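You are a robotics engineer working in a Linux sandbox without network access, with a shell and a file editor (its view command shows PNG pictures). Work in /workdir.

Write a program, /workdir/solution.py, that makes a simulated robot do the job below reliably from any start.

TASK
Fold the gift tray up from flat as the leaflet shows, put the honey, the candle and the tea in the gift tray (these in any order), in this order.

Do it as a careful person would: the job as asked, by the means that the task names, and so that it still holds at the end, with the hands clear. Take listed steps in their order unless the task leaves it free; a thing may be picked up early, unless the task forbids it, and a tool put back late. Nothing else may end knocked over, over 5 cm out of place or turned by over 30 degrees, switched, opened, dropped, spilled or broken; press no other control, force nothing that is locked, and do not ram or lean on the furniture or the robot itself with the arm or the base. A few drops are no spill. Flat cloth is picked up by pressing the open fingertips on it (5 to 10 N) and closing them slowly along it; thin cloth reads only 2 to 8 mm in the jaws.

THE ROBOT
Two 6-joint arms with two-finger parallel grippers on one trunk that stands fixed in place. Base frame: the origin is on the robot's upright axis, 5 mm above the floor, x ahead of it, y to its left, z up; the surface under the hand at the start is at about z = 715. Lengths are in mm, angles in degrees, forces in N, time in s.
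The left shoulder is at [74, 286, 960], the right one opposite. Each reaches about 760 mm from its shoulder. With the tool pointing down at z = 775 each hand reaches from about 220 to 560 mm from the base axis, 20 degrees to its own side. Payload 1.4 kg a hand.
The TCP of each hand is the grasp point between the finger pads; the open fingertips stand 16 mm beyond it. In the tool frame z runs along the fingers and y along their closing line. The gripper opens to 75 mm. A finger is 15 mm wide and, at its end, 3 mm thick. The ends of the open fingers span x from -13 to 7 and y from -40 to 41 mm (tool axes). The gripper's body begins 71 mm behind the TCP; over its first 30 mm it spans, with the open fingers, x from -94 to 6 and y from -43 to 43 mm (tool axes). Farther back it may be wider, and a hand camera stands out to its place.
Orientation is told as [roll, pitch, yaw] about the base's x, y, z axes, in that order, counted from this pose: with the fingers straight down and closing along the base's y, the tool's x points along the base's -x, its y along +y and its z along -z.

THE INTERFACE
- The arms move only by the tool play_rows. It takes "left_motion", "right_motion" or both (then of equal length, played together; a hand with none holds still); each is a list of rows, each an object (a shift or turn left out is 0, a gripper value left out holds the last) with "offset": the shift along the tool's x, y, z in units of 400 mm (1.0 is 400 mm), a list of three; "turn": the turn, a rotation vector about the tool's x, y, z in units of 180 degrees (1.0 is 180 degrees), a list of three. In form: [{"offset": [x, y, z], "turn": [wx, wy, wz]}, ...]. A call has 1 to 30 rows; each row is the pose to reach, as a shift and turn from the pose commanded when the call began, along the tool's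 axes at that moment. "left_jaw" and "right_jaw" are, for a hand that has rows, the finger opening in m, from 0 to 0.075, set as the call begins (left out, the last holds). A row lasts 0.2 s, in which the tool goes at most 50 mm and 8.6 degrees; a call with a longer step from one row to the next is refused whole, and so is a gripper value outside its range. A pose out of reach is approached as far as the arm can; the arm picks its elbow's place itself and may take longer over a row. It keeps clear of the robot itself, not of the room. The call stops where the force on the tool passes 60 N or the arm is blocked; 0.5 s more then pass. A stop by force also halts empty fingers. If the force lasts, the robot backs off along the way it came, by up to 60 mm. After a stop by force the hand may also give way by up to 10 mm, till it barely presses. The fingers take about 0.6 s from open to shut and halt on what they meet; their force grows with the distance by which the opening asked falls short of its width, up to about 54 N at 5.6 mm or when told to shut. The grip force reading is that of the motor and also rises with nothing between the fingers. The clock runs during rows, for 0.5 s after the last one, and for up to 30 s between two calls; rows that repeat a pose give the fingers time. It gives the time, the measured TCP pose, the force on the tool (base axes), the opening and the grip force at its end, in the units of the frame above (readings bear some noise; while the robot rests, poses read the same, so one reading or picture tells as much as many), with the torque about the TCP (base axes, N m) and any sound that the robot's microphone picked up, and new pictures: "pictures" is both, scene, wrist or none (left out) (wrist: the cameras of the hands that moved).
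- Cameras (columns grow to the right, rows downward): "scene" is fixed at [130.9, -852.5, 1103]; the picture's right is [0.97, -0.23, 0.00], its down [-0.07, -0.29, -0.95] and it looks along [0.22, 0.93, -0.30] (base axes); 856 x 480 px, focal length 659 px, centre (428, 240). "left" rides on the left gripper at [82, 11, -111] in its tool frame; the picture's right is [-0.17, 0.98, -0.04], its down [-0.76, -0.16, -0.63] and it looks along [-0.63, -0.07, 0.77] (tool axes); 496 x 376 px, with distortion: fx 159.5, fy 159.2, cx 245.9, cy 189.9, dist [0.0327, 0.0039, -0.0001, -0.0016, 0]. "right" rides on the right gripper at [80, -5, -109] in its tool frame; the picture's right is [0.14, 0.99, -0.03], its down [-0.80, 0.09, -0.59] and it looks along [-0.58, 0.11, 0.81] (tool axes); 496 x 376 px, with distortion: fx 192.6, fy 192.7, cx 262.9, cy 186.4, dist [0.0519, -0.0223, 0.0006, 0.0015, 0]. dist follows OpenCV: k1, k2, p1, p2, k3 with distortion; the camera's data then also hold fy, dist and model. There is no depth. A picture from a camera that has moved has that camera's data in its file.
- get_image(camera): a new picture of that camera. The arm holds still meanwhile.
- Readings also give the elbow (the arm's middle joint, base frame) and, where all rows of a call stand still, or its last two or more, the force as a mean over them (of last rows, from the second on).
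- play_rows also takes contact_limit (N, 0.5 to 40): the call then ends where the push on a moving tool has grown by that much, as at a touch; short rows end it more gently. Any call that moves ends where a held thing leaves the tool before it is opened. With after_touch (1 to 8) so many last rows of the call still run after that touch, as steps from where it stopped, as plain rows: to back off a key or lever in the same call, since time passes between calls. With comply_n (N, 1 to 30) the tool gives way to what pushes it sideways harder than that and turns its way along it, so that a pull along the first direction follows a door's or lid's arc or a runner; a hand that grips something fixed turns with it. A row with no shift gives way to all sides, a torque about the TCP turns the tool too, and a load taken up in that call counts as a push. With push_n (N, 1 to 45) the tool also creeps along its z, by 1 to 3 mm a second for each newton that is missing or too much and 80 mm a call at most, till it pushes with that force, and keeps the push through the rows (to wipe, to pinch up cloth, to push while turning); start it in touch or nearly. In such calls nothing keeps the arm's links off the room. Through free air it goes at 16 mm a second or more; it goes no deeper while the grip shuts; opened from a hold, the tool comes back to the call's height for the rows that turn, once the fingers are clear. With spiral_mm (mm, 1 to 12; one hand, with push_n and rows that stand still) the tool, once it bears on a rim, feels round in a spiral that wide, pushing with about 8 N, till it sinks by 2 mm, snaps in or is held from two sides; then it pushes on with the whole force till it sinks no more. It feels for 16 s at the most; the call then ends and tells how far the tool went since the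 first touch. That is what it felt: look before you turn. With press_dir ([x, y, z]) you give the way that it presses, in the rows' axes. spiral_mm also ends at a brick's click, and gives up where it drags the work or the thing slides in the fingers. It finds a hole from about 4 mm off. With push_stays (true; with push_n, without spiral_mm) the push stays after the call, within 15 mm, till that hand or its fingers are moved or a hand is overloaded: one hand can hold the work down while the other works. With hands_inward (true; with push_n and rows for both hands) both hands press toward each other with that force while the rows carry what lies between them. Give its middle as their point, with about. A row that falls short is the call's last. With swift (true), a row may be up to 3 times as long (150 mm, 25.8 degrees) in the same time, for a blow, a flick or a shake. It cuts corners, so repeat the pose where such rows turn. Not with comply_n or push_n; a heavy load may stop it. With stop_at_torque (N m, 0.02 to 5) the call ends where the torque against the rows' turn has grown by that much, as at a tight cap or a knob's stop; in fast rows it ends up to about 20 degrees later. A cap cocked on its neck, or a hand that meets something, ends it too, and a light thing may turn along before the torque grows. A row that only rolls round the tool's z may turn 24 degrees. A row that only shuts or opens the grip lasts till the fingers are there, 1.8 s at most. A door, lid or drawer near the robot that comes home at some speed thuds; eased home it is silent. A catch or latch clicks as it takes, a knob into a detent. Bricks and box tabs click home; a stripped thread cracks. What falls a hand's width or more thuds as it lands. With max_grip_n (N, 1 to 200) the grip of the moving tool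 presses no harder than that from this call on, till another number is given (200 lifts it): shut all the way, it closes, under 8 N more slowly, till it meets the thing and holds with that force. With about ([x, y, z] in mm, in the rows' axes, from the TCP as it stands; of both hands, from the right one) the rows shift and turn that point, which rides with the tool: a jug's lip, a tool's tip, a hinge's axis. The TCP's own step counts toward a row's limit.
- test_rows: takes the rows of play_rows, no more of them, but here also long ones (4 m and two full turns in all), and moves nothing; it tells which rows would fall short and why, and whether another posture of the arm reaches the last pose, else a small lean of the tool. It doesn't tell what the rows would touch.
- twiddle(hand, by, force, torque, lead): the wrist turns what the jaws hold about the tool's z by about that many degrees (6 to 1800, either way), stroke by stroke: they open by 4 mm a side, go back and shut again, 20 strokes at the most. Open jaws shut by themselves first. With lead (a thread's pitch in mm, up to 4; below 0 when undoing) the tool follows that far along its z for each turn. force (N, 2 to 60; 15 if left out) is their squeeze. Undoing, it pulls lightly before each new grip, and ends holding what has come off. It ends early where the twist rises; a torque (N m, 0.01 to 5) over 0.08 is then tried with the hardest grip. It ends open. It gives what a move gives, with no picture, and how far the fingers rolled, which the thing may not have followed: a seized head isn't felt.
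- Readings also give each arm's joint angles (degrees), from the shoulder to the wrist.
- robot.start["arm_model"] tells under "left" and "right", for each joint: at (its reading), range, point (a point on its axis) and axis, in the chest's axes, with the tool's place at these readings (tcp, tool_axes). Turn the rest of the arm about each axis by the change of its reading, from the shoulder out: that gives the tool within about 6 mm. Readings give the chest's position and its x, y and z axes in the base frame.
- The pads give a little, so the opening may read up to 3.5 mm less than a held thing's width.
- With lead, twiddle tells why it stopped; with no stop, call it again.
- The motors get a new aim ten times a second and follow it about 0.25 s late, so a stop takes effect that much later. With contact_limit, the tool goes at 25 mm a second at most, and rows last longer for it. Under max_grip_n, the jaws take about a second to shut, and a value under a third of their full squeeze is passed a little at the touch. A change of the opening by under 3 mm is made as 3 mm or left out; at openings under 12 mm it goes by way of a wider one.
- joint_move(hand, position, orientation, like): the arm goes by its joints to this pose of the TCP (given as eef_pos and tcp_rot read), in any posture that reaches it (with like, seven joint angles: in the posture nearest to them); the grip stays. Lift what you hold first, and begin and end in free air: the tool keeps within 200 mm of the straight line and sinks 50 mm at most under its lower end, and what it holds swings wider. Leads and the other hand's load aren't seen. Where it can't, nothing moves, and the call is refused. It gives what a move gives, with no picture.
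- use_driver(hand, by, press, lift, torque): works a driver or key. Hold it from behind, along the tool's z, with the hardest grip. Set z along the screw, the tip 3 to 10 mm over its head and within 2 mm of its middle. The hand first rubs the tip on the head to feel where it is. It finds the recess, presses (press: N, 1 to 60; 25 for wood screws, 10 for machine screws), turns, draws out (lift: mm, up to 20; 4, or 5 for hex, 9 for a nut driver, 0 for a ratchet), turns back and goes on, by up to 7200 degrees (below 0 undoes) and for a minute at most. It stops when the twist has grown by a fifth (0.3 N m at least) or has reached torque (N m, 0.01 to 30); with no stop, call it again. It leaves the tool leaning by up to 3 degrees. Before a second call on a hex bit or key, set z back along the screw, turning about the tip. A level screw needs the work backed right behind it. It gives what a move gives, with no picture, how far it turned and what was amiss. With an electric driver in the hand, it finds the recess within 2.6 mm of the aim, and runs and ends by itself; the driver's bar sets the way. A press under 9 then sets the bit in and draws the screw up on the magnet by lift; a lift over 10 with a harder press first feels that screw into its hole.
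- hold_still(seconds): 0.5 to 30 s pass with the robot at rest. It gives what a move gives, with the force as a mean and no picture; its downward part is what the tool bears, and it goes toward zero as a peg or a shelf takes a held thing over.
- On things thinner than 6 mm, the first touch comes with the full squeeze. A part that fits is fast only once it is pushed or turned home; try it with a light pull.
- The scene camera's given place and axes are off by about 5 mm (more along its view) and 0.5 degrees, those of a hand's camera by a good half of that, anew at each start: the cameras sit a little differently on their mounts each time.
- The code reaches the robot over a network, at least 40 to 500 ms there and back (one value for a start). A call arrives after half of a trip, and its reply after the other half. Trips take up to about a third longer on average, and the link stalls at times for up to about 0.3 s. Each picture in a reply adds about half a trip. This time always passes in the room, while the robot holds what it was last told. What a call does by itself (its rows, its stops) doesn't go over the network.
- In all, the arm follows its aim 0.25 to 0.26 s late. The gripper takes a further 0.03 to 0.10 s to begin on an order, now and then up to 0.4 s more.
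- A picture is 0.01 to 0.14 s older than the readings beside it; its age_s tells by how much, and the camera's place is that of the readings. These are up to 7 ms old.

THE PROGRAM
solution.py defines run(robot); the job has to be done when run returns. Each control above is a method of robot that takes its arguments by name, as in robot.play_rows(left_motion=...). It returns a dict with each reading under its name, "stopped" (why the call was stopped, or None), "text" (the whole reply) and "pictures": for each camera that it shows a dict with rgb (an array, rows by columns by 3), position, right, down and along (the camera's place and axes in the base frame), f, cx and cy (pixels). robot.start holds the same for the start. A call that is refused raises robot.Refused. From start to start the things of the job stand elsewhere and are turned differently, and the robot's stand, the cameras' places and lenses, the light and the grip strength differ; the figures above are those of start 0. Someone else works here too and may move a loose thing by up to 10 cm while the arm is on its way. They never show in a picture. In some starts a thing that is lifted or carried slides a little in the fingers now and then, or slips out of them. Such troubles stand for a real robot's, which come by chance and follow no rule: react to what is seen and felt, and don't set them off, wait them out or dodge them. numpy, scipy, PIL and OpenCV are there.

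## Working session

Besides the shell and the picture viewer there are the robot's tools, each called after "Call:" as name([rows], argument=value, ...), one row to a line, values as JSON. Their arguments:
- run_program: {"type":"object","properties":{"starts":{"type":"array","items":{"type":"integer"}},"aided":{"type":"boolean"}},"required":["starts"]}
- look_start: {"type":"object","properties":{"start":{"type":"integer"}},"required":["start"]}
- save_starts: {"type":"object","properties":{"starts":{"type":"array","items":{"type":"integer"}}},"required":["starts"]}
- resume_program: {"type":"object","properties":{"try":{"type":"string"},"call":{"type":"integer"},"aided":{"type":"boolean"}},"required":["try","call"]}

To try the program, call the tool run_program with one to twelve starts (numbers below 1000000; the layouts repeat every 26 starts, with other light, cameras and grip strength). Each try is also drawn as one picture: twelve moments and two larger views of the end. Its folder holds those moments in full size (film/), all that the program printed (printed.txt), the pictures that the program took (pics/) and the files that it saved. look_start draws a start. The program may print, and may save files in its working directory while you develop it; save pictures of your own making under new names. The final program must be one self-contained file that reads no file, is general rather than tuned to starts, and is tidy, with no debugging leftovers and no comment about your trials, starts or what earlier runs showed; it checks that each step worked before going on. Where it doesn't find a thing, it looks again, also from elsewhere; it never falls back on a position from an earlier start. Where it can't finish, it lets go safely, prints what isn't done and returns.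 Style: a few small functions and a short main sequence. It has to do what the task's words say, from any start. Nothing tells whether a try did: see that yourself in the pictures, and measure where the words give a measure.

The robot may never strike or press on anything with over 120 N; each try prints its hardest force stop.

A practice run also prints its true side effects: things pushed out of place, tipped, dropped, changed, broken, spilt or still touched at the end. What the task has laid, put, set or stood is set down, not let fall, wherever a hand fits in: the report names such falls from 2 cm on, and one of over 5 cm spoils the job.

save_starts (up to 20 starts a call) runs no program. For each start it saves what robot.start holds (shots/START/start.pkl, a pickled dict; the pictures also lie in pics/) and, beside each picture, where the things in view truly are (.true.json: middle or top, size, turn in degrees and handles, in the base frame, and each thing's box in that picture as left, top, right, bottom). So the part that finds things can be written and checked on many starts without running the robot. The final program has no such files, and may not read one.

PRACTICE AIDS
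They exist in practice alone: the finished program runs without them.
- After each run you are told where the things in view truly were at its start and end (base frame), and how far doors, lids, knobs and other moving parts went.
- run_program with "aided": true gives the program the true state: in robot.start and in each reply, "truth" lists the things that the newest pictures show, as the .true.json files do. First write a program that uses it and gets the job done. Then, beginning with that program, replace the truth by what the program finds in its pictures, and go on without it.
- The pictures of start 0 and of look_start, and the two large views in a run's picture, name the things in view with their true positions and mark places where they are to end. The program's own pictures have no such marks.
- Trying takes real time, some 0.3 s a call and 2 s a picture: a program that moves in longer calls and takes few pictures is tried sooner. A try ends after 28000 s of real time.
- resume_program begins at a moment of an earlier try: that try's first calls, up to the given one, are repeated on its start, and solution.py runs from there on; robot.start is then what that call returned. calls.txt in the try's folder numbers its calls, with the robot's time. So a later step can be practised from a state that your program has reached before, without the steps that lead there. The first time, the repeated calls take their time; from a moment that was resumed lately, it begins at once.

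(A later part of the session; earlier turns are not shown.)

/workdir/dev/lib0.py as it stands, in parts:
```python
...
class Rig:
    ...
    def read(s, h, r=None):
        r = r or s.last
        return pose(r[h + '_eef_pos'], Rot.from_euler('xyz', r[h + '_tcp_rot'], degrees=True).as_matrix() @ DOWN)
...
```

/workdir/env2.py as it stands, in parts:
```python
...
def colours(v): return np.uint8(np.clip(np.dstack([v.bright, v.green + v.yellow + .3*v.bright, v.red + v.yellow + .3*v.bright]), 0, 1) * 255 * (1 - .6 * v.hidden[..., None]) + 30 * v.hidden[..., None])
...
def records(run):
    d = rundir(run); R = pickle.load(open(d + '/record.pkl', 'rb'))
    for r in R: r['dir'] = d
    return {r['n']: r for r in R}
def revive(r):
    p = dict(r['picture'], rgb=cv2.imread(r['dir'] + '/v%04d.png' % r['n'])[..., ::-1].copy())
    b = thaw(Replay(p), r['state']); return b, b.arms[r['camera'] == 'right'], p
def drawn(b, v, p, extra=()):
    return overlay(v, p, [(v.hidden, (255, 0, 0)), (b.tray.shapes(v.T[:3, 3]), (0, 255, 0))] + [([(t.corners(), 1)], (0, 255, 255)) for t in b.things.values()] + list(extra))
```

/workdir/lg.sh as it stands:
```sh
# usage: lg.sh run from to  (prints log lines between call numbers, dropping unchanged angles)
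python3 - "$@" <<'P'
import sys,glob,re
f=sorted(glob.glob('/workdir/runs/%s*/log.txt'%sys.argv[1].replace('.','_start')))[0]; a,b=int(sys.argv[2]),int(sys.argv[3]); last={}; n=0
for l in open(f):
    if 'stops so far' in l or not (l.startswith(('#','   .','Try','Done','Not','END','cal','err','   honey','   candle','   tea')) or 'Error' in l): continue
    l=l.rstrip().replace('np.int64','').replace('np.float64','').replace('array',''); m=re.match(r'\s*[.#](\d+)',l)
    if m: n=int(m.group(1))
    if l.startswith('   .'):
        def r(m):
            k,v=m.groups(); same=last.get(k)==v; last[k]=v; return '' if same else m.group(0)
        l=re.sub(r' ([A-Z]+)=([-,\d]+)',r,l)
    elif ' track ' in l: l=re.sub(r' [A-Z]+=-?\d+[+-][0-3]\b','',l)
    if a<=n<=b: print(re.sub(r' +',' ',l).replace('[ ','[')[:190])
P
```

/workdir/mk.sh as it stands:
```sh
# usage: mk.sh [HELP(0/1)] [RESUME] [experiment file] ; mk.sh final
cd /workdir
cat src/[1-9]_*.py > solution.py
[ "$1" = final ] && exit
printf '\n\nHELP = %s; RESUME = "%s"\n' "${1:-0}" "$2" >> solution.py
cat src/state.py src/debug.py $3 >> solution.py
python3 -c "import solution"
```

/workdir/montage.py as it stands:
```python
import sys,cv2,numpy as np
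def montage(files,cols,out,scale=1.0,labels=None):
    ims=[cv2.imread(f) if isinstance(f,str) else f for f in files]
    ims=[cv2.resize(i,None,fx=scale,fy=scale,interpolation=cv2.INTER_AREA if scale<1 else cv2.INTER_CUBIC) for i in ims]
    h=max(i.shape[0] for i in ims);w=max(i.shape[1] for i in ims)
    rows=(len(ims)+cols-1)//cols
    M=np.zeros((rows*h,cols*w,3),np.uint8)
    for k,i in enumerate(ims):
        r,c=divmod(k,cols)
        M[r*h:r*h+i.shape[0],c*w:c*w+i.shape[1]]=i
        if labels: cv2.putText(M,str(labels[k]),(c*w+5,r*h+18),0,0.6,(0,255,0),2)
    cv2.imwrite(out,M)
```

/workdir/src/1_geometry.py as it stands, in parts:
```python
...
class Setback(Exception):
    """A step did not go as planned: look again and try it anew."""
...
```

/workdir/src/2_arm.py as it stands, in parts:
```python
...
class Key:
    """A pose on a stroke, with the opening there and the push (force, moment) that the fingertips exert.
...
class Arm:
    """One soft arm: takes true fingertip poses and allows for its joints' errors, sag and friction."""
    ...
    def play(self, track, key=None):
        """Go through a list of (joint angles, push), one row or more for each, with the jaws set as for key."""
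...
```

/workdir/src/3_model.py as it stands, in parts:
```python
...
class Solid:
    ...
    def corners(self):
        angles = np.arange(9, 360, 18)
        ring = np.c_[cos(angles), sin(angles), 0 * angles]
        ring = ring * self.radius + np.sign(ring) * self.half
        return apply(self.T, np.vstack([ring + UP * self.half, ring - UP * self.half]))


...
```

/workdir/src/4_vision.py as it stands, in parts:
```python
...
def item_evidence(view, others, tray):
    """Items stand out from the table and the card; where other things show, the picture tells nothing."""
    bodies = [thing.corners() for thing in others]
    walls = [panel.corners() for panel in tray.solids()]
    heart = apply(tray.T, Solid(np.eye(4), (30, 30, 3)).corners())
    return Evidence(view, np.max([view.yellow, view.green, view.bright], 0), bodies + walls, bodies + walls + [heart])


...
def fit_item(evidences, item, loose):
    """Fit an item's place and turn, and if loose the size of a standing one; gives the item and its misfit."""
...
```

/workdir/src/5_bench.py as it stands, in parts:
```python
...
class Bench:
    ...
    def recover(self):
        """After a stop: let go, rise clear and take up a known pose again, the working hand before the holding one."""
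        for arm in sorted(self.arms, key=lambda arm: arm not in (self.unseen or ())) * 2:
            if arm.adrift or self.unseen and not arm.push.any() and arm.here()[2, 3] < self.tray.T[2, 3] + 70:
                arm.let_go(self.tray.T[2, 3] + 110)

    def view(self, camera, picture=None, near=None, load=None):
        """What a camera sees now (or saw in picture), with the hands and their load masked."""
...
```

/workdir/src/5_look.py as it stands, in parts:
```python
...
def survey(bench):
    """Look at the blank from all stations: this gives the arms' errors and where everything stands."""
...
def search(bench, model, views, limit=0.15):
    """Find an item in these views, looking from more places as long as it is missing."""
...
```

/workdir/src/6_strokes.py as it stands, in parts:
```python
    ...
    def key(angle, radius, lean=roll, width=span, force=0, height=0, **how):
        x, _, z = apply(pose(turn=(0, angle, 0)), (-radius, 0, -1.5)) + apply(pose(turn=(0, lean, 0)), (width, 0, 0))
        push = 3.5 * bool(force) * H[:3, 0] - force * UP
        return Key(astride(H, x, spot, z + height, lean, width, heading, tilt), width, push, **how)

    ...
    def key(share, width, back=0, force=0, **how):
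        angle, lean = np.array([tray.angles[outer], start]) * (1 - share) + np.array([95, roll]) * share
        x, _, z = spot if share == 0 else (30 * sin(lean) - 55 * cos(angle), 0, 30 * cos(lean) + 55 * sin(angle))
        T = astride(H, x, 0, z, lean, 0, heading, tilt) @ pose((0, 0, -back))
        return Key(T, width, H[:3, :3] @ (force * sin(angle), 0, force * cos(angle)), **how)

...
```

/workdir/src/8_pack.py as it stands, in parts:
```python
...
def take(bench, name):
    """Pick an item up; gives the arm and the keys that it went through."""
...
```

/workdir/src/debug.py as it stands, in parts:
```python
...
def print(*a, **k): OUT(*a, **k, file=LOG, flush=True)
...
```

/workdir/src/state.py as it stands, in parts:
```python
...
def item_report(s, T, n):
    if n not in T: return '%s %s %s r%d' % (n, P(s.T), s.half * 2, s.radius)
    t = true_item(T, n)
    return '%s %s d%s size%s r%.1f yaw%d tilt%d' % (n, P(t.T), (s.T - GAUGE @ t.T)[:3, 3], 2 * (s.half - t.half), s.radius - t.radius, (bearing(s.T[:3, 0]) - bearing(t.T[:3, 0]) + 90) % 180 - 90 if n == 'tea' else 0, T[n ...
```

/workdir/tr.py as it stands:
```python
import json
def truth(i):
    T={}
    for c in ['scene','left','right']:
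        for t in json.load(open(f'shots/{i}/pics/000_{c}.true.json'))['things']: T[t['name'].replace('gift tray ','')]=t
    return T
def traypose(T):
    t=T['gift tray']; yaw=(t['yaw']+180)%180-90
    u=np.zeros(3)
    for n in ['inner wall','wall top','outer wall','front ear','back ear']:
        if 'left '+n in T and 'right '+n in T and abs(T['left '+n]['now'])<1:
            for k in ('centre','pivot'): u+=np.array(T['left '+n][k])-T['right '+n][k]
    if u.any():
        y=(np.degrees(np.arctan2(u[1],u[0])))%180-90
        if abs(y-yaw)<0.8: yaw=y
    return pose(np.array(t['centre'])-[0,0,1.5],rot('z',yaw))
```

```bash
cd /workdir && cat > g7.py <<'E'
exec(open('env2.py').read())
ims=[]
for arg in sys.argv[1:]:
    run,ns=arg.split(':'); R=records(run)
    for n in eval(ns+','):
        b,a,p=revive(R[n]); name=R[n]['item']; it=b.things[name]; v=b.view(R[n]['camera'],near=it); del b.things[name]
        f,e=fit_item([item_evidence(v,b.things.values(),b.tray)],it,False); print(n,name,(f.T-it.T)[:3,3],'%.3f'%e,a.q,item_report(f,R[n]['truth'],name))
        im=drawn(b,v,p,[([(it.corners(),1)],(255,0,255)),([(f.corners(),1)],(255,255,255))]); ims+=[im,colours(v)]
montage(ims,4,'m1.png',0.8)
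E
python3 g7.py 094.24:537,546 094.25:503,515; sh lg.sh 094.25 499 516 | cut -c1-120;  sh lg.sh 094.18 622 660 | cut -c1-120
```

```text
537 honey [-3.9 -1.7  0. ] 0.192 [  4.7  53.2  70.    4.9 100.4   3.8] honey (364,234,-4) d[ 355.8 -526.9    1.3] size[0.  0.  1.6] r0.4 yaw0 tilt0
546 honey [-4.7  2.2  0. ] 0.204 [  5.6  53.5  68.2   7.1 103.3   6.4] honey (364,234,-4) d[ 354.7 -522.9    4.8] size[0.  0.  1.6] r0.4 yaw0 tilt0
503 honey [ 3.2 -6.4  0. ] 0.178 [-11.3  55.8  63.9  62.6  89.5 115.7] honey (543,363,72) d[ 21.  -17.8   0.1] size[0.  0.  0.2] r-1.3 yaw0 tilt0
515 honey [ 1.5 -7.7  0. ] 0.175 [-11.3  57.5  60.2  64.7  89.  103.8] honey (543,363,72) d[ 18.8 -21.6   2.2] size[0.  0.  0.2] r-1.3 yaw0 tilt0
 .499 l [200 403 106] err [-6 2 -3] F [-5 -1 0] w 74.5 g 0.1 (368,-46,3)
#500 refit True honey (543,363,72) d[17.8 -11.4 0.1] size[0. 0. 0.2] r-1.3 yaw0 tilt0
 .501 l [202 387 107] err [-1 0 -2] F [4 1 0] w 74.5 g 0.0 (368,-46,3)
 .502 l [201 387 65] err [-2 0 -4] F [0 1 2] w 74.5 g 0.0 (368,-46,3)
#503 refit False honey (543,363,72) d[17.8 -11.4 0.1] size[0. 0. 0.2] r-1.3 yaw0 tilt0
Trying again to put all three items in the tray: the honey has moved
#503 t991 STEP pack
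 .504 l [-1 29 128] err [-1 -1 -2] F [2 -1 0] w 0.0 g 39.5 (368,-46,3)
#505 track (368,-46,3) d[1.2 0.2 2. ] -1.7 tilt0
 .507 l [167 429 155] err [-9 -1 -15] F [-2 -2 -1] w 0.0 g 39.1 (368,-46,3) H=183,405,-2,0 C=213,-382,-3,0 T=-111,-309,-
 .509 l [174 353 167] err [-1 0 -3] F [4 1 1] w 0.0 g 38.9 (368,-46,3)
#510 found honey (543,363,72) d[13.4 -4.9 2.2] size[0. 0. 0.2] r-1.3 yaw0 tilt0 1.0
 .511 l [192 396 105] err [-5 -1 -5] F [-1 0 2] w 74.8 g 0.0 (368,-46,3)
#512 refit True honey (543,363,72) d[17.4 -13.9 2.2] size[0. 0. 0.2] r-1.3 yaw0 tilt0
 .513 l [201 385 108] err [0 -2 -3] F [-4 0 0] w 74.8 g 0.1 (368,-46,3)
 .514 l [198 386 66] err [-3 -2 -4] F [0 0 1] w 74.8 g 0.0 (368,-46,3)
#515 refit False honey (543,363,72) d[17.4 -13.9 2.2] size[0. 0. 0.2] r-1.3 yaw0 tilt0
Trying again to put all three items in the tray: the honey has moved
#515 t1017 STEP pack
 .516 l [-7 35 124] err [-7 5 -6] F [1 -1 -2] w 0.0 g 39.0 (368,-46,3)
#622 refit True honey (367,-53,130) d[-0.6 -3. 2.2] size[0. 0. 1.4] r-1.6 yaw0 tilt0
#622 refit True candle (380,-172,129) d[0.1 -2.1 0.9] size[0. 0. 0.3] r0.5 yaw0 tilt0
#622 t1327 STEP pack
 .623 r [-94 -291 124] err [0 -1 -2] F [3 -1 -1] w 74.3 g 0.0 (399,-110,5) H=-26,62,0,0 C=-26,-58,1,0 T=-93,-287,-2,0
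#624 refit True tea (337,-407,174) d[3.8 -2.9 0.1] size[1. -1.9 1.2] r0.0 yaw1 tilt0
 .625 r [-92 -290 125] err [1 0 -1] F [-2 2 -1] w 74.3 g 0.0 (399,-110,5)
 .626 r [-95 -291 84] err [-3 -1 -2] F [0 0 2] w 74.3 g 0.1 (399,-110,5)
#627 refit True tea (337,-407,174) d[2.7 -2.9 0.1] size[1. -1.9 1.2] r0.0 yaw1 tilt0
 .628 r [-94 -291 84] err [-1 -1 -2] F [2 0 -1] w 74.3 g 0.0 (399,-110,5)
 .629 r [-96 -290 39] err [-3 -1 -2] F [-1 1 1] w 74.3 g 0.0 (399,-110,5)
 .630 r [-95 -290 40] err [-2 0 -1] F [0 1 -2] w 74.3 g 0.0 (399,-110,5)
 .631 r [-95 -290 41] err [-1 0 -1] F [0 0 -2] w 74.3 g 0.0 (399,-110,5)
 .632 r [-94 -290 41] err [0 0 0] F [-1 1 -2] w 71.3 g 0.0 (399,-110,5)
 .633 r [-94 -290 41] err [0 0 0] F [1 0 -1] w 67.2 g 0.1 (399,-110,5)
 .634 r [-94 -290 41] err [0 0 0] F [1 0 -2] w 64.2 g 0.0 (399,-110,5)
 .635 r [-94 -290 41] err [0 0 0] F [1 0 -2] w 61.2 g 0.1 (399,-110,5)
 .636 r [-94 -290 41] err [0 0 0] F [1 1 -2] w 57.3 g 0.1 (399,-110,5)
 .637 r [-94 -290 41] err [0 0 0] F [0 0 -2] w 53.1 g 0.1 (399,-110,5)
 .638 r [-94 -290 41] err [0 0 0] F [1 1 -2] w 50.1 g 0.1 (399,-110,5)
 .639 r [-94 -290 41] err [0 0 0] F [2 -1 -1] w 47.1 g 0.0 (399,-110,5)
 .640 r [-94 -290 41] err [0 0 0] F [1 0 -2] w 44.2 g 0.0 (399,-110,5) T=-93,-288,-2,0
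 .641 r [-94 -290 41] err [0 0 0] F [1 1 0] w 41.6 g 2.8 (399,-110,5)
 .642 r [-94 -290 41] err [0 0 0] F [0 1 0] w 41.6 g 3.4 (399,-110,5)
 .643 r [-94 -290 41] err [0 0 0] F [1 1 0] w 41.6 g 2.4 (399,-110,5)
#644 TEXT heard: crack
 .644 r [-95 -288 121] err [-1 2 0] F [-1 -1 -2] w 36.6 g 5.3 (399,-110,5) T=-93,-288,60,1
 .645 r [20 7 120] err [-2 4 -1] F [-3 -1 0] w 36.6 g 5.0 (399,-110,5) T=22,3,57,0
#646 track (399,-110,5) d[1.1 -2.2 1.7] 1.3 tilt0
 .647 r [22 6 119] err [0 3 -2] F [-3 -2 -1] w 36.6 g 4.8 (399,-110,5) H=-27,62,1,0 C=-27,-57,1,0 T=23,4,57,0
 .648 r [16 4 63] err [-7 2 1] F [0 0 4] w 36.6 g 6.0 (399,-110,5) T=16,1,1,0
 .649 r [17 3 63] err [-5 1 0] F [-1 1 5] w 36.6 g 5.0 (399,-110,5) T=18,1,1,0
 .650 r [19 2 63] err [-3 0 1] F [-5 0 3] w 36.6 g 5.3 (399,-110,5) T=20,1,2,0
 .651 r [21 2 63] err [-2 0 1] F [-4 -1 2] w 36.6 g 5.2 (399,-110,5) T=21,0,2,0
 .652 r [22 2 60] err [-1 0 16] F [-2 -1 14] w 37.5 g 6.0 (399,-110,5) H=-26,62,1,0 T=22,1,1,0
 .653 r [22 -2 32] err [0 -5 -12] F [2 0 -1] w 56.4 g 0.0 (399,-110,5)
 .654 r [26 -1 124] err [4 -3 -2] F [0 0 -2] w 56.4 g 0.1 (399,-110,5)
 .655 r [-2 -32 129] err [-2 -2 -1] F [-3 -1 0] w 0.0 g 37.4 (399,-110,5)
#656 track (399,-110,5) d[0.6 -1.8 2.3] 1.0 tilt0
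#657 refit True honey (368,-53,130) d[-1.3 -3.9 2.2] size[0. 0. 1.4] r-1.6 yaw0 tilt0
#657 refit True candle (380,-172,129) d[0.5 -2.3 0.9] size[0. 0. 0.3] r0.5 yaw0 tilt0
#657 refit True tea (422,-109,125) d[8.3 2.9 2.8] size[1. -1.9 1.2] r0.0 yaw0 tilt0
Done: the tray is folded and the honey, the candle and the tea stand in it.
 .658 r [-134 -228 200] err [-3 -1 -1] F [3 0 1] w 0.0 g 37.3 (399,-110,5) H=-25,62,0,0 C=-26,-58,1,0 T=22,0,0,0
END calls 658 time 1390.9 cpu 107
```

View /workdir/m1.png

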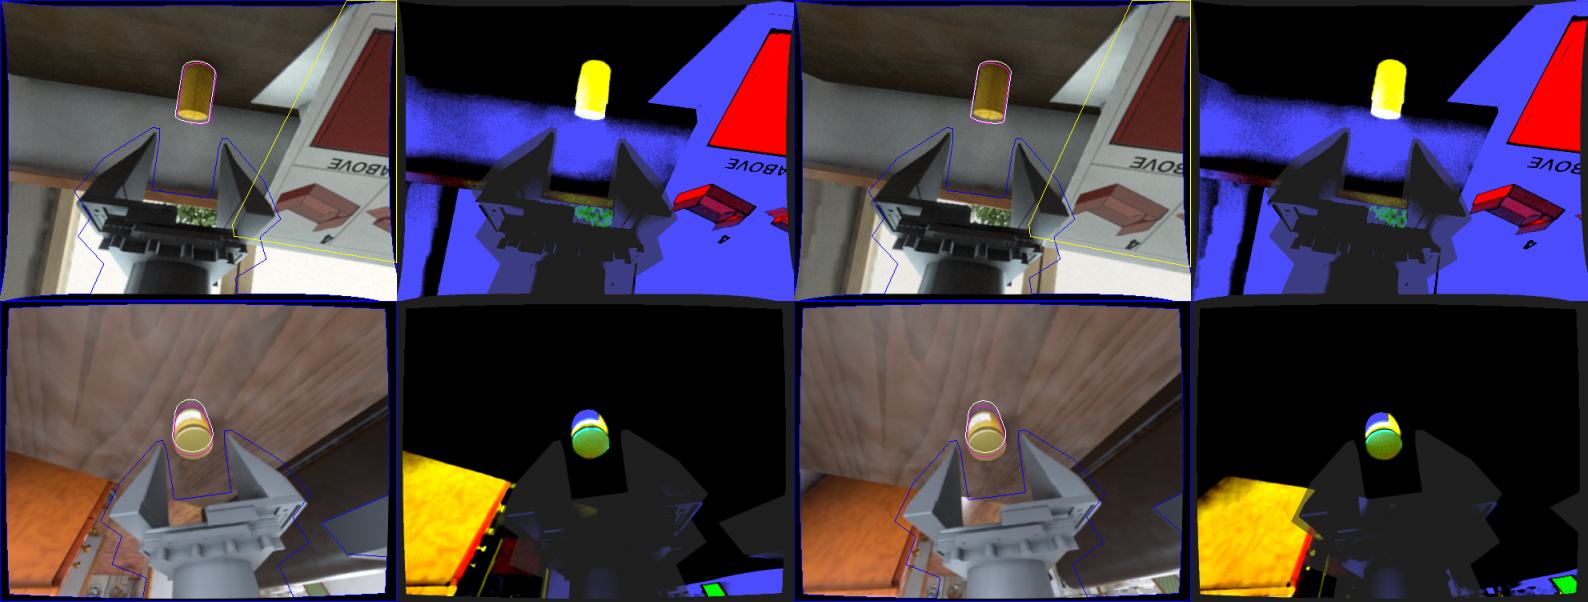

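```bash
cd /workdir && cat > g8.py <<'E'
import glob,re,sys
for f in sorted(glob.glob('runs/*/log.txt')):
    if f<'runs/'+sys.argv[1]: continue
    L=open(f).read().split('\n')
    idx=[i for i,l in enumerate(L) if 'refit True tea' in l and L[i+1].startswith('   .') and 'refit' not in L[i-1]]
    if not idx: continue
    out=[]
    for l in L[idx[-1]:idx[-1]+45]:
        m=re.search(r' w ([\d.]+) g ([\d.]+)',l)
        if m and 1<float(m.group(1))<49: out.append('%s/%s'%m.groups())
        if 'TEXT' in l: out.append(l[10:40])
        if 'STEP' in l: break
    print(f[5:17],*out)
E
python3 g8.py 0; grep -c . runs/094_start18/calls.txt; sed -n '640,645p' runs/094_start18/calls.txt | cut -c1-300
```

```text
039_start4/l heard: crack 34.7/6.1 34.7/6.4 34.7/6.5 34.7/6.6 34.7/5.9 34.7/6.8 34.7/6.3 34.7/5.9 34.7/5.7 48.7/0.0 48.7/0.1
042_start3/l 42.2/6.9 42.2/5.9 42.2/6.4 42.2/6.0 42.2/6.8 42.2/6.8 42.2/6.7 42.2/6.3 42.2/5.3
064_start0/l 37.6/3.0 37.6/3.7 37.6/3.4 37.6/3.9 37.6/3.6 37.6/3.3 37.6/3.3 37.6/3.7 37.6/3.5
066_start3/l 42.2/6.4 42.2/6.6 42.2/5.8 42.2/7.0 42.2/6.5 42.2/6.3 42.2/6.3 42.2/5.2
066_start6/l 39.1/6.0 39.1/6.3 39.1/6.3 39.1/5.9 39.1/6.8 39.1/6.2 39.1/6.6 39.1/6.1 39.1/6.1
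066_start7/l heard: crack 31.1/0.2 31.3/5.4 31.3/5.3 31.3/5.0 31.3/4.9 31.3/5.1 31.3/5.8 31.3/4.8 31.3/5.6
075_start11/ 46.9/0.0 43.9/0.0 40.9/0.0 37.0/0.2 36.6/6.5 36.6/6.7 36.6/6.4 36.6/6.4 36.6/6.3 36.6/6.1 36.6/6.3 36.6/6.0 36.6/5.7 36.6/6.7
075_start8/l 46.3/0.1 43.3/0.0 40.3/0.3 39.2/6.5 39.2/7.0 39.2/7.0 39.2/7.3 39.2/7.1 39.2/7.4 39.2/6.5 39.4/5.4
075_start9/l 47.3/0.0 43.4/0.1 42.4/0.2 39.5/0.1 37.2/4.5 37.2/4.6 37.2/4.8 37.2/3.9 37.2/3.6 37.2/3.9 37.2/4.1 37.2/4.3 37.2/3.9 37.2/4.1
091_start16/ 46.8/0.1 43.7/0.0 39.8/0.1 37.1/1.4 36.4/4.9 36.4/5.4 36.4/5.0 36.4/5.3 36.4/5.6 36.4/5.5 36.4/5.2 36.4/5.2 36.4/5.2 36.4/5.5
091_start17/ 47.9/0.0 45.2/0.0 42.2/5.3 42.2/5.1 42.2/4.9 42.2/5.6 42.2/5.5 42.2/5.8 42.2/5.5 42.2/5.6 42.2/5.6 42.2/6.3 42.2/6.0
091_start20/ 48.0/0.1 45.0/0.1 42.0/0.4 41.0/5.7 41.0/5.1 41.0/5.0 41.0/5.0 41.0/4.9 41.0/4.6 41.0/5.0 41.0/4.9 41.0/4.9 41.0/5.6
093_start21/ 47.0/0.1 42.9/0.1 41.8/0.0 38.9/0.0 37.4/6.4 37.4/7.0 37.4/6.8 37.4/6.4 37.4/7.0 37.4/6.7 37.4/6.6 37.4/6.8 37.4/6.5 37.4/6.6
094_start18/ 47.1/0.0 44.2/0.0 41.6/2.8 41.6/3.4 41.6/2.4 heard: crack 36.6/5.3 36.6/5.0 36.6/4.8 36.6/6.0 36.6/5.0 36.6/5.3 36.6/5.2 37.5/6.0
094_start19/ 46.2/0.1 43.2/0.1 39.4/0.8 stopped in row 2 (right hand): 38.1/2.2 38.1/2.2 38.1/2.4 38.1/1.7 38.1/3.0 38.1/1.7 38.1/2.6 38.1/2.0 38.1/2.3 38.1/2.4 38.1/2.2 38.4/2.2
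094_start22/ 48.2/0.1 45.1/0.0 42.2/0.0 41.4/4.8 41.4/5.0 41.4/4.5 41.4/5.0 41.4/4.7 41.4/4.4 41.4/5.7 41.4/5.3 41.4/5.0 41.4/5.0
094_start23/ 47.2/0.0 43.5/0.0 39.8/1.6 39.5/3.8 39.5/4.5 39.5/4.4 39.5/4.1 39.5/3.8 39.5/4.2 39.5/4.1 39.5/3.8 39.5/3.8
094_start24/ 46.8/0.0 43.9/0.1 41.0/0.0 39.6/7.1 39.6/7.6 39.6/6.8 39.6/7.1 39.6/7.1 39.6/7.0 39.6/6.8 39.6/7.0 39.6/7.2 39.6/7.1
094_start25/ 47.5/0.1 43.5/0.1 40.5/0.0 38.6/0.1 36.5/6.0 36.5/6.3 36.5/6.4 36.5/6.4 36.5/6.1 36.5/6.5 36.5/6.7 36.5/6.5 36.5/6.2 36.5/5.8
658
640 1354.2 s play_rows
641 1355.5 s play_rows
642 1356.8 s play_rows
643 1358.1 s play_rows
644 1361.1 s play_rows
645 1367.2 s play_rows
```

```bash
cd /workdir && cat > exp.py <<'E'
def experiment(b):
    b.recover(); survey(b)
    def close_on(s, key):
        for jaw in np.arange(key.width + 4, 25, -0.7):
            for j in (jaw + 5, jaw): s.play([(s.goal, s.push)] * 2, Key(key.T, j))
            print('#%d JAW %.1f w %.1f g %.1f' % (b.robot.n, jaw, s.width, s.squeeze))
            if 'crack' in s.reply['text']: break
        raise Setback('over')
    Arm.close_on = close_on
    take(b, 'tea')
E
sh mk.sh 0 "" exp.py
```

```text
(no output)
```

Call:
run_program(starts=[18,7], aided=true)

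```text
start 18: the program ran to its end; ended at 137 s after 54 calls; force stops 0; side effects: none; picture: runs/095_start18/film.png
truly, at the start (base frame, mm): gift tray middle [455.0, -126.0, 722.0], turned -123.0 degrees; honey middle [360.0, 30.0, 750.0], turned -93.0 degrees; gift tray inside top [458.0, -128.0, 724.0], turned -123.0 degrees; candle middle [347.0, -490.0, 754.0], turned 158.0 degrees; tea middle [337.0, -407.0, 760.0], turned 174.0 degrees; gift tray front wall middle [376.0, -75.0, 722.0], turned to 0.0 degrees (shut 90.0, open 0.0); gift tray left front ear middle [448.0, 33.0, 722.0], turned to 0.0 degrees (shut 90.0, open 0.0); gift tray right front ear middle [307.0, -185.0, 722.0], turned to 0.0 degrees (shut 90.0, open 0.0); gift tray left outer wall middle [525.0, -16.0, 722.0], turned to 0.0 degrees (shut 90.0, open 0.0); gift tray left wall top middle [541.0, 9.0, 722.0], turned to 0.0 degrees (shut 90.0, open 0.0); gift tray right outer wall middle [384.0, -235.0, 722.0], turned to 0.0 degrees (shut 90.0, open 0.0); gift tray left inner wall middle [557.0, 33.0, 722.0], turned to 0.0 degrees (shut 90.0, open 0.0); gift tray right wall top middle [368.0, -260.0, 722.0], turned to 0.0 degrees (shut 90.0, open 0.0); gift tray right inner wall middle [352.0, -285.0, 722.0], turned to 0.0 degrees (shut 90.0, open 0.0); gift tray back wall middle [533.0, -176.0, 722.0], turned to 0.0 degrees (shut 90.0, open 0.0); gift tray left back ear middle [602.0, -67.0, 722.0], turned to 0.0 degrees (shut 90.0, open 0.0)
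truly, at the end (base frame, mm): gift tray middle [455.0, -126.0, 722.0], turned -123.0 degrees; honey middle [360.0, 30.0, 750.0], turned -93.0 degrees; gift tray inside top [458.0, -128.0, 724.0], turned -123.0 degrees; candle middle [347.0, -490.0, 754.0], turned 158.0 degrees; tea middle [254.0, -360.0, 760.0], turned 174.0 degrees; gift tray right inner wall middle [352.0, -285.0, 722.0], turned to 0.0 degrees (shut 90.0, open 0.0); gift tray right wall top middle [368.0, -260.0, 722.0], turned to 0.0 degrees (shut 90.0, open 0.0); gift tray right back ear middle [462.0, -284.0, 722.0], turned to 0.0 degrees (shut 90.0, open 0.0); gift tray right outer wall middle [384.0, -235.0, 722.0], turned to 0.0 degrees (shut 90.0, open 0.0); gift tray right front ear middle [307.0, -185.0, 722.0], turned to 0.0 degrees (shut 90.0, open 0.0); gift tray back wall middle [533.0, -176.0, 722.0], turned to 0.0 degrees (shut 90.0, open 0.0); gift tray front wall middle [376.0, -75.0, 722.0], turned to 0.0 degrees (shut 90.0, open 0.0); gift tray left front ear middle [448.0, 33.0, 722.0], turned to 0.0 degrees (shut 90.0, open 0.0); leaflet middle [727.0, -193.0, 840.0], turned -103.0 degrees; gift tray left back ear middle [602.0, -67.0, 722.0], turned to 0.0 degrees (shut 90.0, open 0.0); gift tray left outer wall middle [525.0, -16.0, 722.0], turned to 0.0 degrees (shut 90.0, open 0.0)
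truly, parts that move: gift tray front wall turns from 90 (shut) to 0 (open) degrees: 0 at the start, 0 to 0 on the way, 0 at the end; gift tray left front ear turns from 90 (shut) to 0 (open) degrees: 0 at the start, 0 to 0 on the way, 0 at the end; gift tray right front ear turns from 90 (shut) to 0 (open) degrees: 0 at the start, 0 to 0 on the way, 0 at the end; gift tray left outer wall turns from 90 (shut) to 0 (open) degrees: 0 at the start, 0 to 0 on the way, 0 at the end; gift tray left wall top turns from 90 (shut) to 0 (open) degrees: 0 at the start, 0 to 0 on the way, 0 at the end; gift tray right outer wall turns from 90 (shut) to 0 (open) degrees: 0 at the start, 0 to 0 on the way, 0 at the end; gift tray left inner wall turns from 90 (shut) to 0 (open) degrees: 0 at the start, 0 to 0 on the way, 0 at the end; gift tray right wall top turns from 90 (shut) to 0 (open) degrees: 0 at the start, 0 to 0 on the way, 0 at the end
END calls 54 time 136.4 cpu 39

start 7: the program ran to its end; ended at 172 s after 86 calls; force stops 0; side effects: gift tea broken; gift tea is still touched; picture: runs/095_start7/film.png
truly, at the start (base frame, mm): gift tray middle [457.0, 69.0, 728.0], turned -84.0 degrees; honey middle [421.0, 461.0, 755.0], turned -155.0 degrees; gift tray inside top [461.0, 70.0, 729.0], turned -84.0 degrees; candle middle [599.0, -89.0, 759.0], turned -139.0 degrees; tea middle [526.0, -249.0, 763.0], turned 121.0 degrees; gift tray left front ear middle [353.0, 189.0, 728.0], turned to 0.0 degrees (shut 90.0, open 0.0); gift tray left outer wall middle [445.0, 199.0, 728.0], turned to 0.0 degrees (shut 90.0, open 0.0); gift tray left wall top middle [442.0, 228.0, 728.0], turned to 0.0 degrees (shut 90.0, open 0.0); gift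 tray left inner wall middle [439.0, 258.0, 728.0], turned to 0.0 degrees (shut 90.0, open 0.0); gift tray front wall middle [365.0, 60.0, 728.0], turned to 0.0 degrees (shut 90.0, open 0.0); gift tray left back ear middle [536.0, 207.0, 728.0], turned to 0.0 degrees (shut 90.0, open 0.0); gift tray back wall middle [550.0, 78.0, 728.0], turned to 0.0 degrees (shut 90.0, open 0.0); gift tray right front ear middle [379.0, -69.0, 728.0], turned to 0.0 degrees (shut 90.0, open 0.0); gift tray right outer wall middle [470.0, -60.0, 728.0], turned to 0.0 degrees (shut 90.0, open 0.0); gift tray right wall top middle [473.0, -90.0, 728.0], turned to 0.0 degrees (shut 90.0, open 0.0); leaflet middle [701.0, 144.0, 846.0], turned -76.0 degrees
truly, at the end (base frame, mm): gift tray middle [457.0, 69.0, 728.0], turned -84.0 degrees; honey middle [421.0, 461.0, 755.0], turned -155.0 degrees; gift tray inside top [461.0, 70.0, 729.0], turned -84.0 degrees; candle middle [599.0, -89.0, 759.0], turned -139.0 degrees; tea middle [528.0, -251.0, 763.0], turned 121.0 degrees; gift tray right inner wall middle [476.0, -119.0, 728.0], turned to 0.0 degrees (shut 90.0, open 0.0); gift tray right wall top middle [473.0, -90.0, 728.0], turned to 0.0 degrees (shut 90.0, open 0.0); gift tray right outer wall middle [470.0, -60.0, 728.0], turned to 0.0 degrees (shut 90.0, open 0.0); gift tray right back ear middle [561.0, -51.0, 728.0], turned to 0.0 degrees (shut 90.0, open 0.0); gift tray right front ear middle [379.0, -69.0, 728.0], turned to 0.0 degrees (shut 90.0, open 0.0); gift tray left front ear middle [353.0, 189.0, 728.0], turned to 0.0 degrees (shut 90.0, open 0.0); gift tray left inner wall middle [439.0, 258.0, 728.0], turned to 0.0 degrees (shut 90.0, open 0.0); gift tray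 left wall top middle [442.0, 228.0, 728.0], turned to 0.0 degrees (shut 90.0, open 0.0); gift tray left outer wall middle [445.0, 199.0, 728.0], turned to 0.0 degrees (shut 90.0, open 0.0); gift tray back wall middle [550.0, 78.0, 728.0], turned to 0.0 degrees (shut 90.0, open 0.0); gift tray front wall middle [365.0, 60.0, 728.0], turned to 0.0 degrees (shut 90.0, open 0.0)
truly, parts that move: gift tray left front ear turns from 90 (shut) to 0 (open) degrees: 0 at the start, 0 to 0 on the way, 0 at the end; gift tray left outer wall turns from 90 (shut) to 0 (open) degrees: 0 at the start, 0 to 0 on the way, 0 at the end; gift tray left wall top turns from 90 (shut) to 0 (open) degrees: 0 at the start, 0 to 0 on the way, 0 at the end; gift tray left inner wall turns from 90 (shut) to 0 (open) degrees: 0 at the start, 0 to 0 on the way, 0 at the end; gift tray front wall turns from 90 (shut) to 0 (open) degrees: 0 at the start, 0 to 0 on the way, 0 at the end; gift tray left back ear turns from 90 (shut) to 0 (open) degrees: 0 at the start, 0 to 0 on the way, 0 at the end; gift tray back wall turns from 90 (shut) to 0 (open) degrees: 0 at the start, 0 to 0 on the way, 0 at the end; gift tray right front ear turns from 90 (shut) to 0 (open) degrees: 0 at the start, 0 to 0 on the way, 0 at the end
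END calls 86 time 172.2 cpu 52
```

```bash
cd /workdir && for s in 18 7; do grep -E "JAW|TEXT" runs/095_start$s/log.txt | cut -d' ' -f3- | tr '\n' ';'; echo; done
```

```text
44.3 w 44.4 g 0.3;43.6 w 43.4 g 0.1;42.9 w 43.4 g 0.1;42.2 w 42.4 g 0.0;41.5 w 41.4 g 0.0;40.8 w 40.6 g 0.6;40.1 w 40.6 g 0.0;39.4 w 40.0 g 2.2;stopped in row 2 (right hand): the held thing left the tool; the commanded pose is now the measured one;38.7 w 38.2 g 7.3;38.0 w 38.9 g 3.6;37.3 w 38.3 g 7.2;36.6 w 37.8 g 8.1;35.9 w 37.4 g 7.5;35.2 w 37.0 g 8.6;34.5 w 36.6 g 8.8;heard: crack;33.8 w 35.4 g 9.2;
```

```bash
cd /workdir && wc -l src/*.py && cat mk.sh && cat src/8_pack.py
```

```text
   85 src/1_geometry.py
  238 src/2_arm.py
  137 src/3_model.py
  247 src/4_vision.py
  148 src/5_bench.py
  139 src/5_look.py
  318 src/6_strokes.py
  161 src/7_fold.py
  133 src/8_pack.py
   20 src/9_main.py
   76 src/debug.py
   34 src/state.py
 1736 total
# usage: mk.sh [HELP(0/1)] [RESUME] [experiment file] ; mk.sh final
cd /workdir
cat src/[1-9]_*.py > solution.py
[ "$1" = final ] && exit
printf '\n\nHELP = %s; RESUME = "%s"\n' "${1:-0}" "$2" >> solution.py
cat src/state.py src/debug.py $3 >> solution.py
python3 -c "import solution"
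# ---------------------------------------------------------------- packing

GRIPS = {"honey": 20, "candle": 20, "tea": 3}
BERTHS = [(-24, 56), (-24, -56), (24, 0)]


def pick_stroke(bench, name, heading, tilt, slack, _):
    """Take an item by its sides, a little below its top, and lift it."""
    item = bench.things[name]
    footing, height = item.footing(), np.ptp(item.corners()[:, 2])
    T = footing @ pose((0, 0, max(22, height - 22)), (0, 0, heading)) @ hand((0, 0, 0), 0, (tilt, 0)) @ pose((3, 0, 14))
    width = np.ptp(item.corners() @ T[:3, 1])
    wide, before = min(75, width + slack), T @ pose((0, 0, -45))
    return [Key(raised(before, 40), wide), Key(before, wide), Key(T, wide, exact=True),
            Key(raised(T, 80), width, grip=GRIPS[name], load=item.moved(inv(T) @ item.T))]


def put_stroke(held, spot, heading, tray):
    """Set the item of the key held down in the tray, press it lightly on the base and let go."""
    hold = inv(held.load.moved(held.T @ held.load.T).footing()) @ held.T
    T = tray.T @ pose((*spot, 3), (0, 0, heading + 90 - bearing(hold[:3, 1]))) @ hold
    width, wide, shut = held.width, min(75, held.width + 16), dict(jaw=held.jaw, grip=held.grip, load=held.load)
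    return [Key(raised(T, 75), width, **shut), Key(raised(T, 40), width, rest=0, **shut),
            Key(raised(T, 16), width, exact=True, **shut), Key(raised(T, -2), width, -2 * UP, speed=25, rest=2, **shut),
            Key(raised(T, -2), wide, rest=3), Key(raised(T, 30), wide, rest=0, speed=40), Key(raised(T, 80), wide)]


def plan_pick(bench, name):
    item = bench.things[name]
    any_way = item.radius and item.T[2, 2] > 0.5
    options = []
    for arm, heading, tilt, slack in product(bench.arms, range(0, 360, 15 if any_way else 90), (0, -15, 15, -30, -40, -50), (34, 18)):
        width = np.ptp(item.corners() @ (item.footing() @ pose(turn=(0, 0, heading)))[:3, 1])
        cost = abs(tilt) / 100 + width / 50 - slack / 80 + distance(arm.foot, item.T) / 2000
        options += [(cost, arm, partial(pick_stroke, bench, name, heading, tilt, slack))] * int(width < 62)
    return bench.choose(options, bench.tray, [name])


def plan_put(bench, arm, held):
    shifts = [(0, 0), (10, 0), (-10, 0), (0, 8), (0, -8), (0, 25), (0, -25), (48, 0), (-48, 0)]
    options = [(norm(shift) / 80, arm, partial(put_stroke, held, np.add(berth, shift), heading))
               for berth, shift, heading in product(BERTHS, shifts, range(-135, 136, 15))]
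    return bench.choose(options, bench.tray)[2]


def refit(bench, view, name):
    """Refit an item to the view; if it is not where it was thought to be, it has gone astray."""
    item = bench.things.pop(name)
    fitted, error = fit_item([item_evidence(view, bench.things.values(), bench.tray)], item, False)
    if error < 0.15 and distance(item.T, fitted.T) < 18:
        bench.things[name] = fitted
    else:
        bench.astray[name] = item


def round_up(bench):
    """Find the items that have gone astray, looking first where they were last."""
    for name, item in list(bench.astray.items()):
        arm = min(bench.arms, key=lambda arm: distance(arm.foot, item.T))
        bench.park(bench.other(arm))
        inspect(bench, arm)
        views = [bench.view(arm.name)]
        for heading, aside in ((30, 40), (-30, -40)):
            bench.hover(arm, np.r_[item.T[:2, 3] + (0, aside), bench.tray.T[2, 3]], 170, heading)
            views.append(bench.view(arm.name))
        bench.things[name] = search(bench, item, views)
        del bench.astray[name]


def take(bench, name):
    """Pick an item up; gives the arm and the keys that it went through."""
    clearance, arm, stroke = plan_pick(bench, name)
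    if clearance < 0:
        raise Setback("there is no room to take the " + name)
    bench.park(bench.other(arm))
    bench.release(arm)
    bench.travel(arm, stroke(bench.tray)[0])
    for stage in (slice(0, 2), slice(1, 3)):
        refit(bench, bench.view(arm.name, near=bench.things[name]), name)
        if bench.astray:
            raise Setback("the %s has moved" % name)
        keys = stroke(bench.tray)
        arm.follow(keys[stage])
    bench.astray[name] = bench.things.pop(name)
    keys[-1].jaw = arm.close_on(keys[-1])
    arm.follow(keys[-1:])
    if arm.squeeze < 0.5:
        raise Setback("the %s is not in the jaws" % name)
    return arm, keys


def carry(bench, name):
    """Take one item to the tray and see that it, and all that were there, are in it."""
    arm, pick = take(bench, name)
    held = pick[-1]
    try:
        bench.travel(arm, plan_put(bench, arm, held)(bench.tray)[0])
        track(bench, arm, load=held.load)
        put = plan_put(bench, arm, held)(bench.tray)
        bench.travel(arm, put[0])
    except Setback:
        bench.astray[name] = held.load.moved(arm.here() @ held.load.T)
        if arm.squeeze > 0.5:  # set it back where it stood
            bench.travel(arm, held)
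            arm.follow([Key(pick[-2].T, held.jaw, grip=held.grip)] + pick[-2::-1])
        raise
    arm.follow(put[1:4])
    bench.astray[name] = held.load.moved(raised(put[3].T, 2) @ held.load.T)
    arm.follow(put[4:])
    bench.things[name] = bench.astray.pop(name)
    inspect(bench, arm)
    view = bench.view(arm.name)
    for packed in [name for name in GRIPS if name not in unpacked(bench)]:
        refit(bench, view, packed)


def unpacked(bench):
    def inside(item):
        return (np.abs(apply(inv(bench.tray.T), item.T[:3, 3])[:2]) < (54, 82)).all()

    return [name for name in GRIPS if name in bench.astray or not inside(bench.things[name])]


def pack_next(bench):
    round_up(bench)
    if unpacked(bench):
        carry(bench, max(unpacked(bench), key=lambda name: plan_pick(bench, name)[0]))


def pack(bench):
    repeat(bench, partial(pack_next, bench), lambda: not unpacked(bench), 12, "put all three items in the tray")
```

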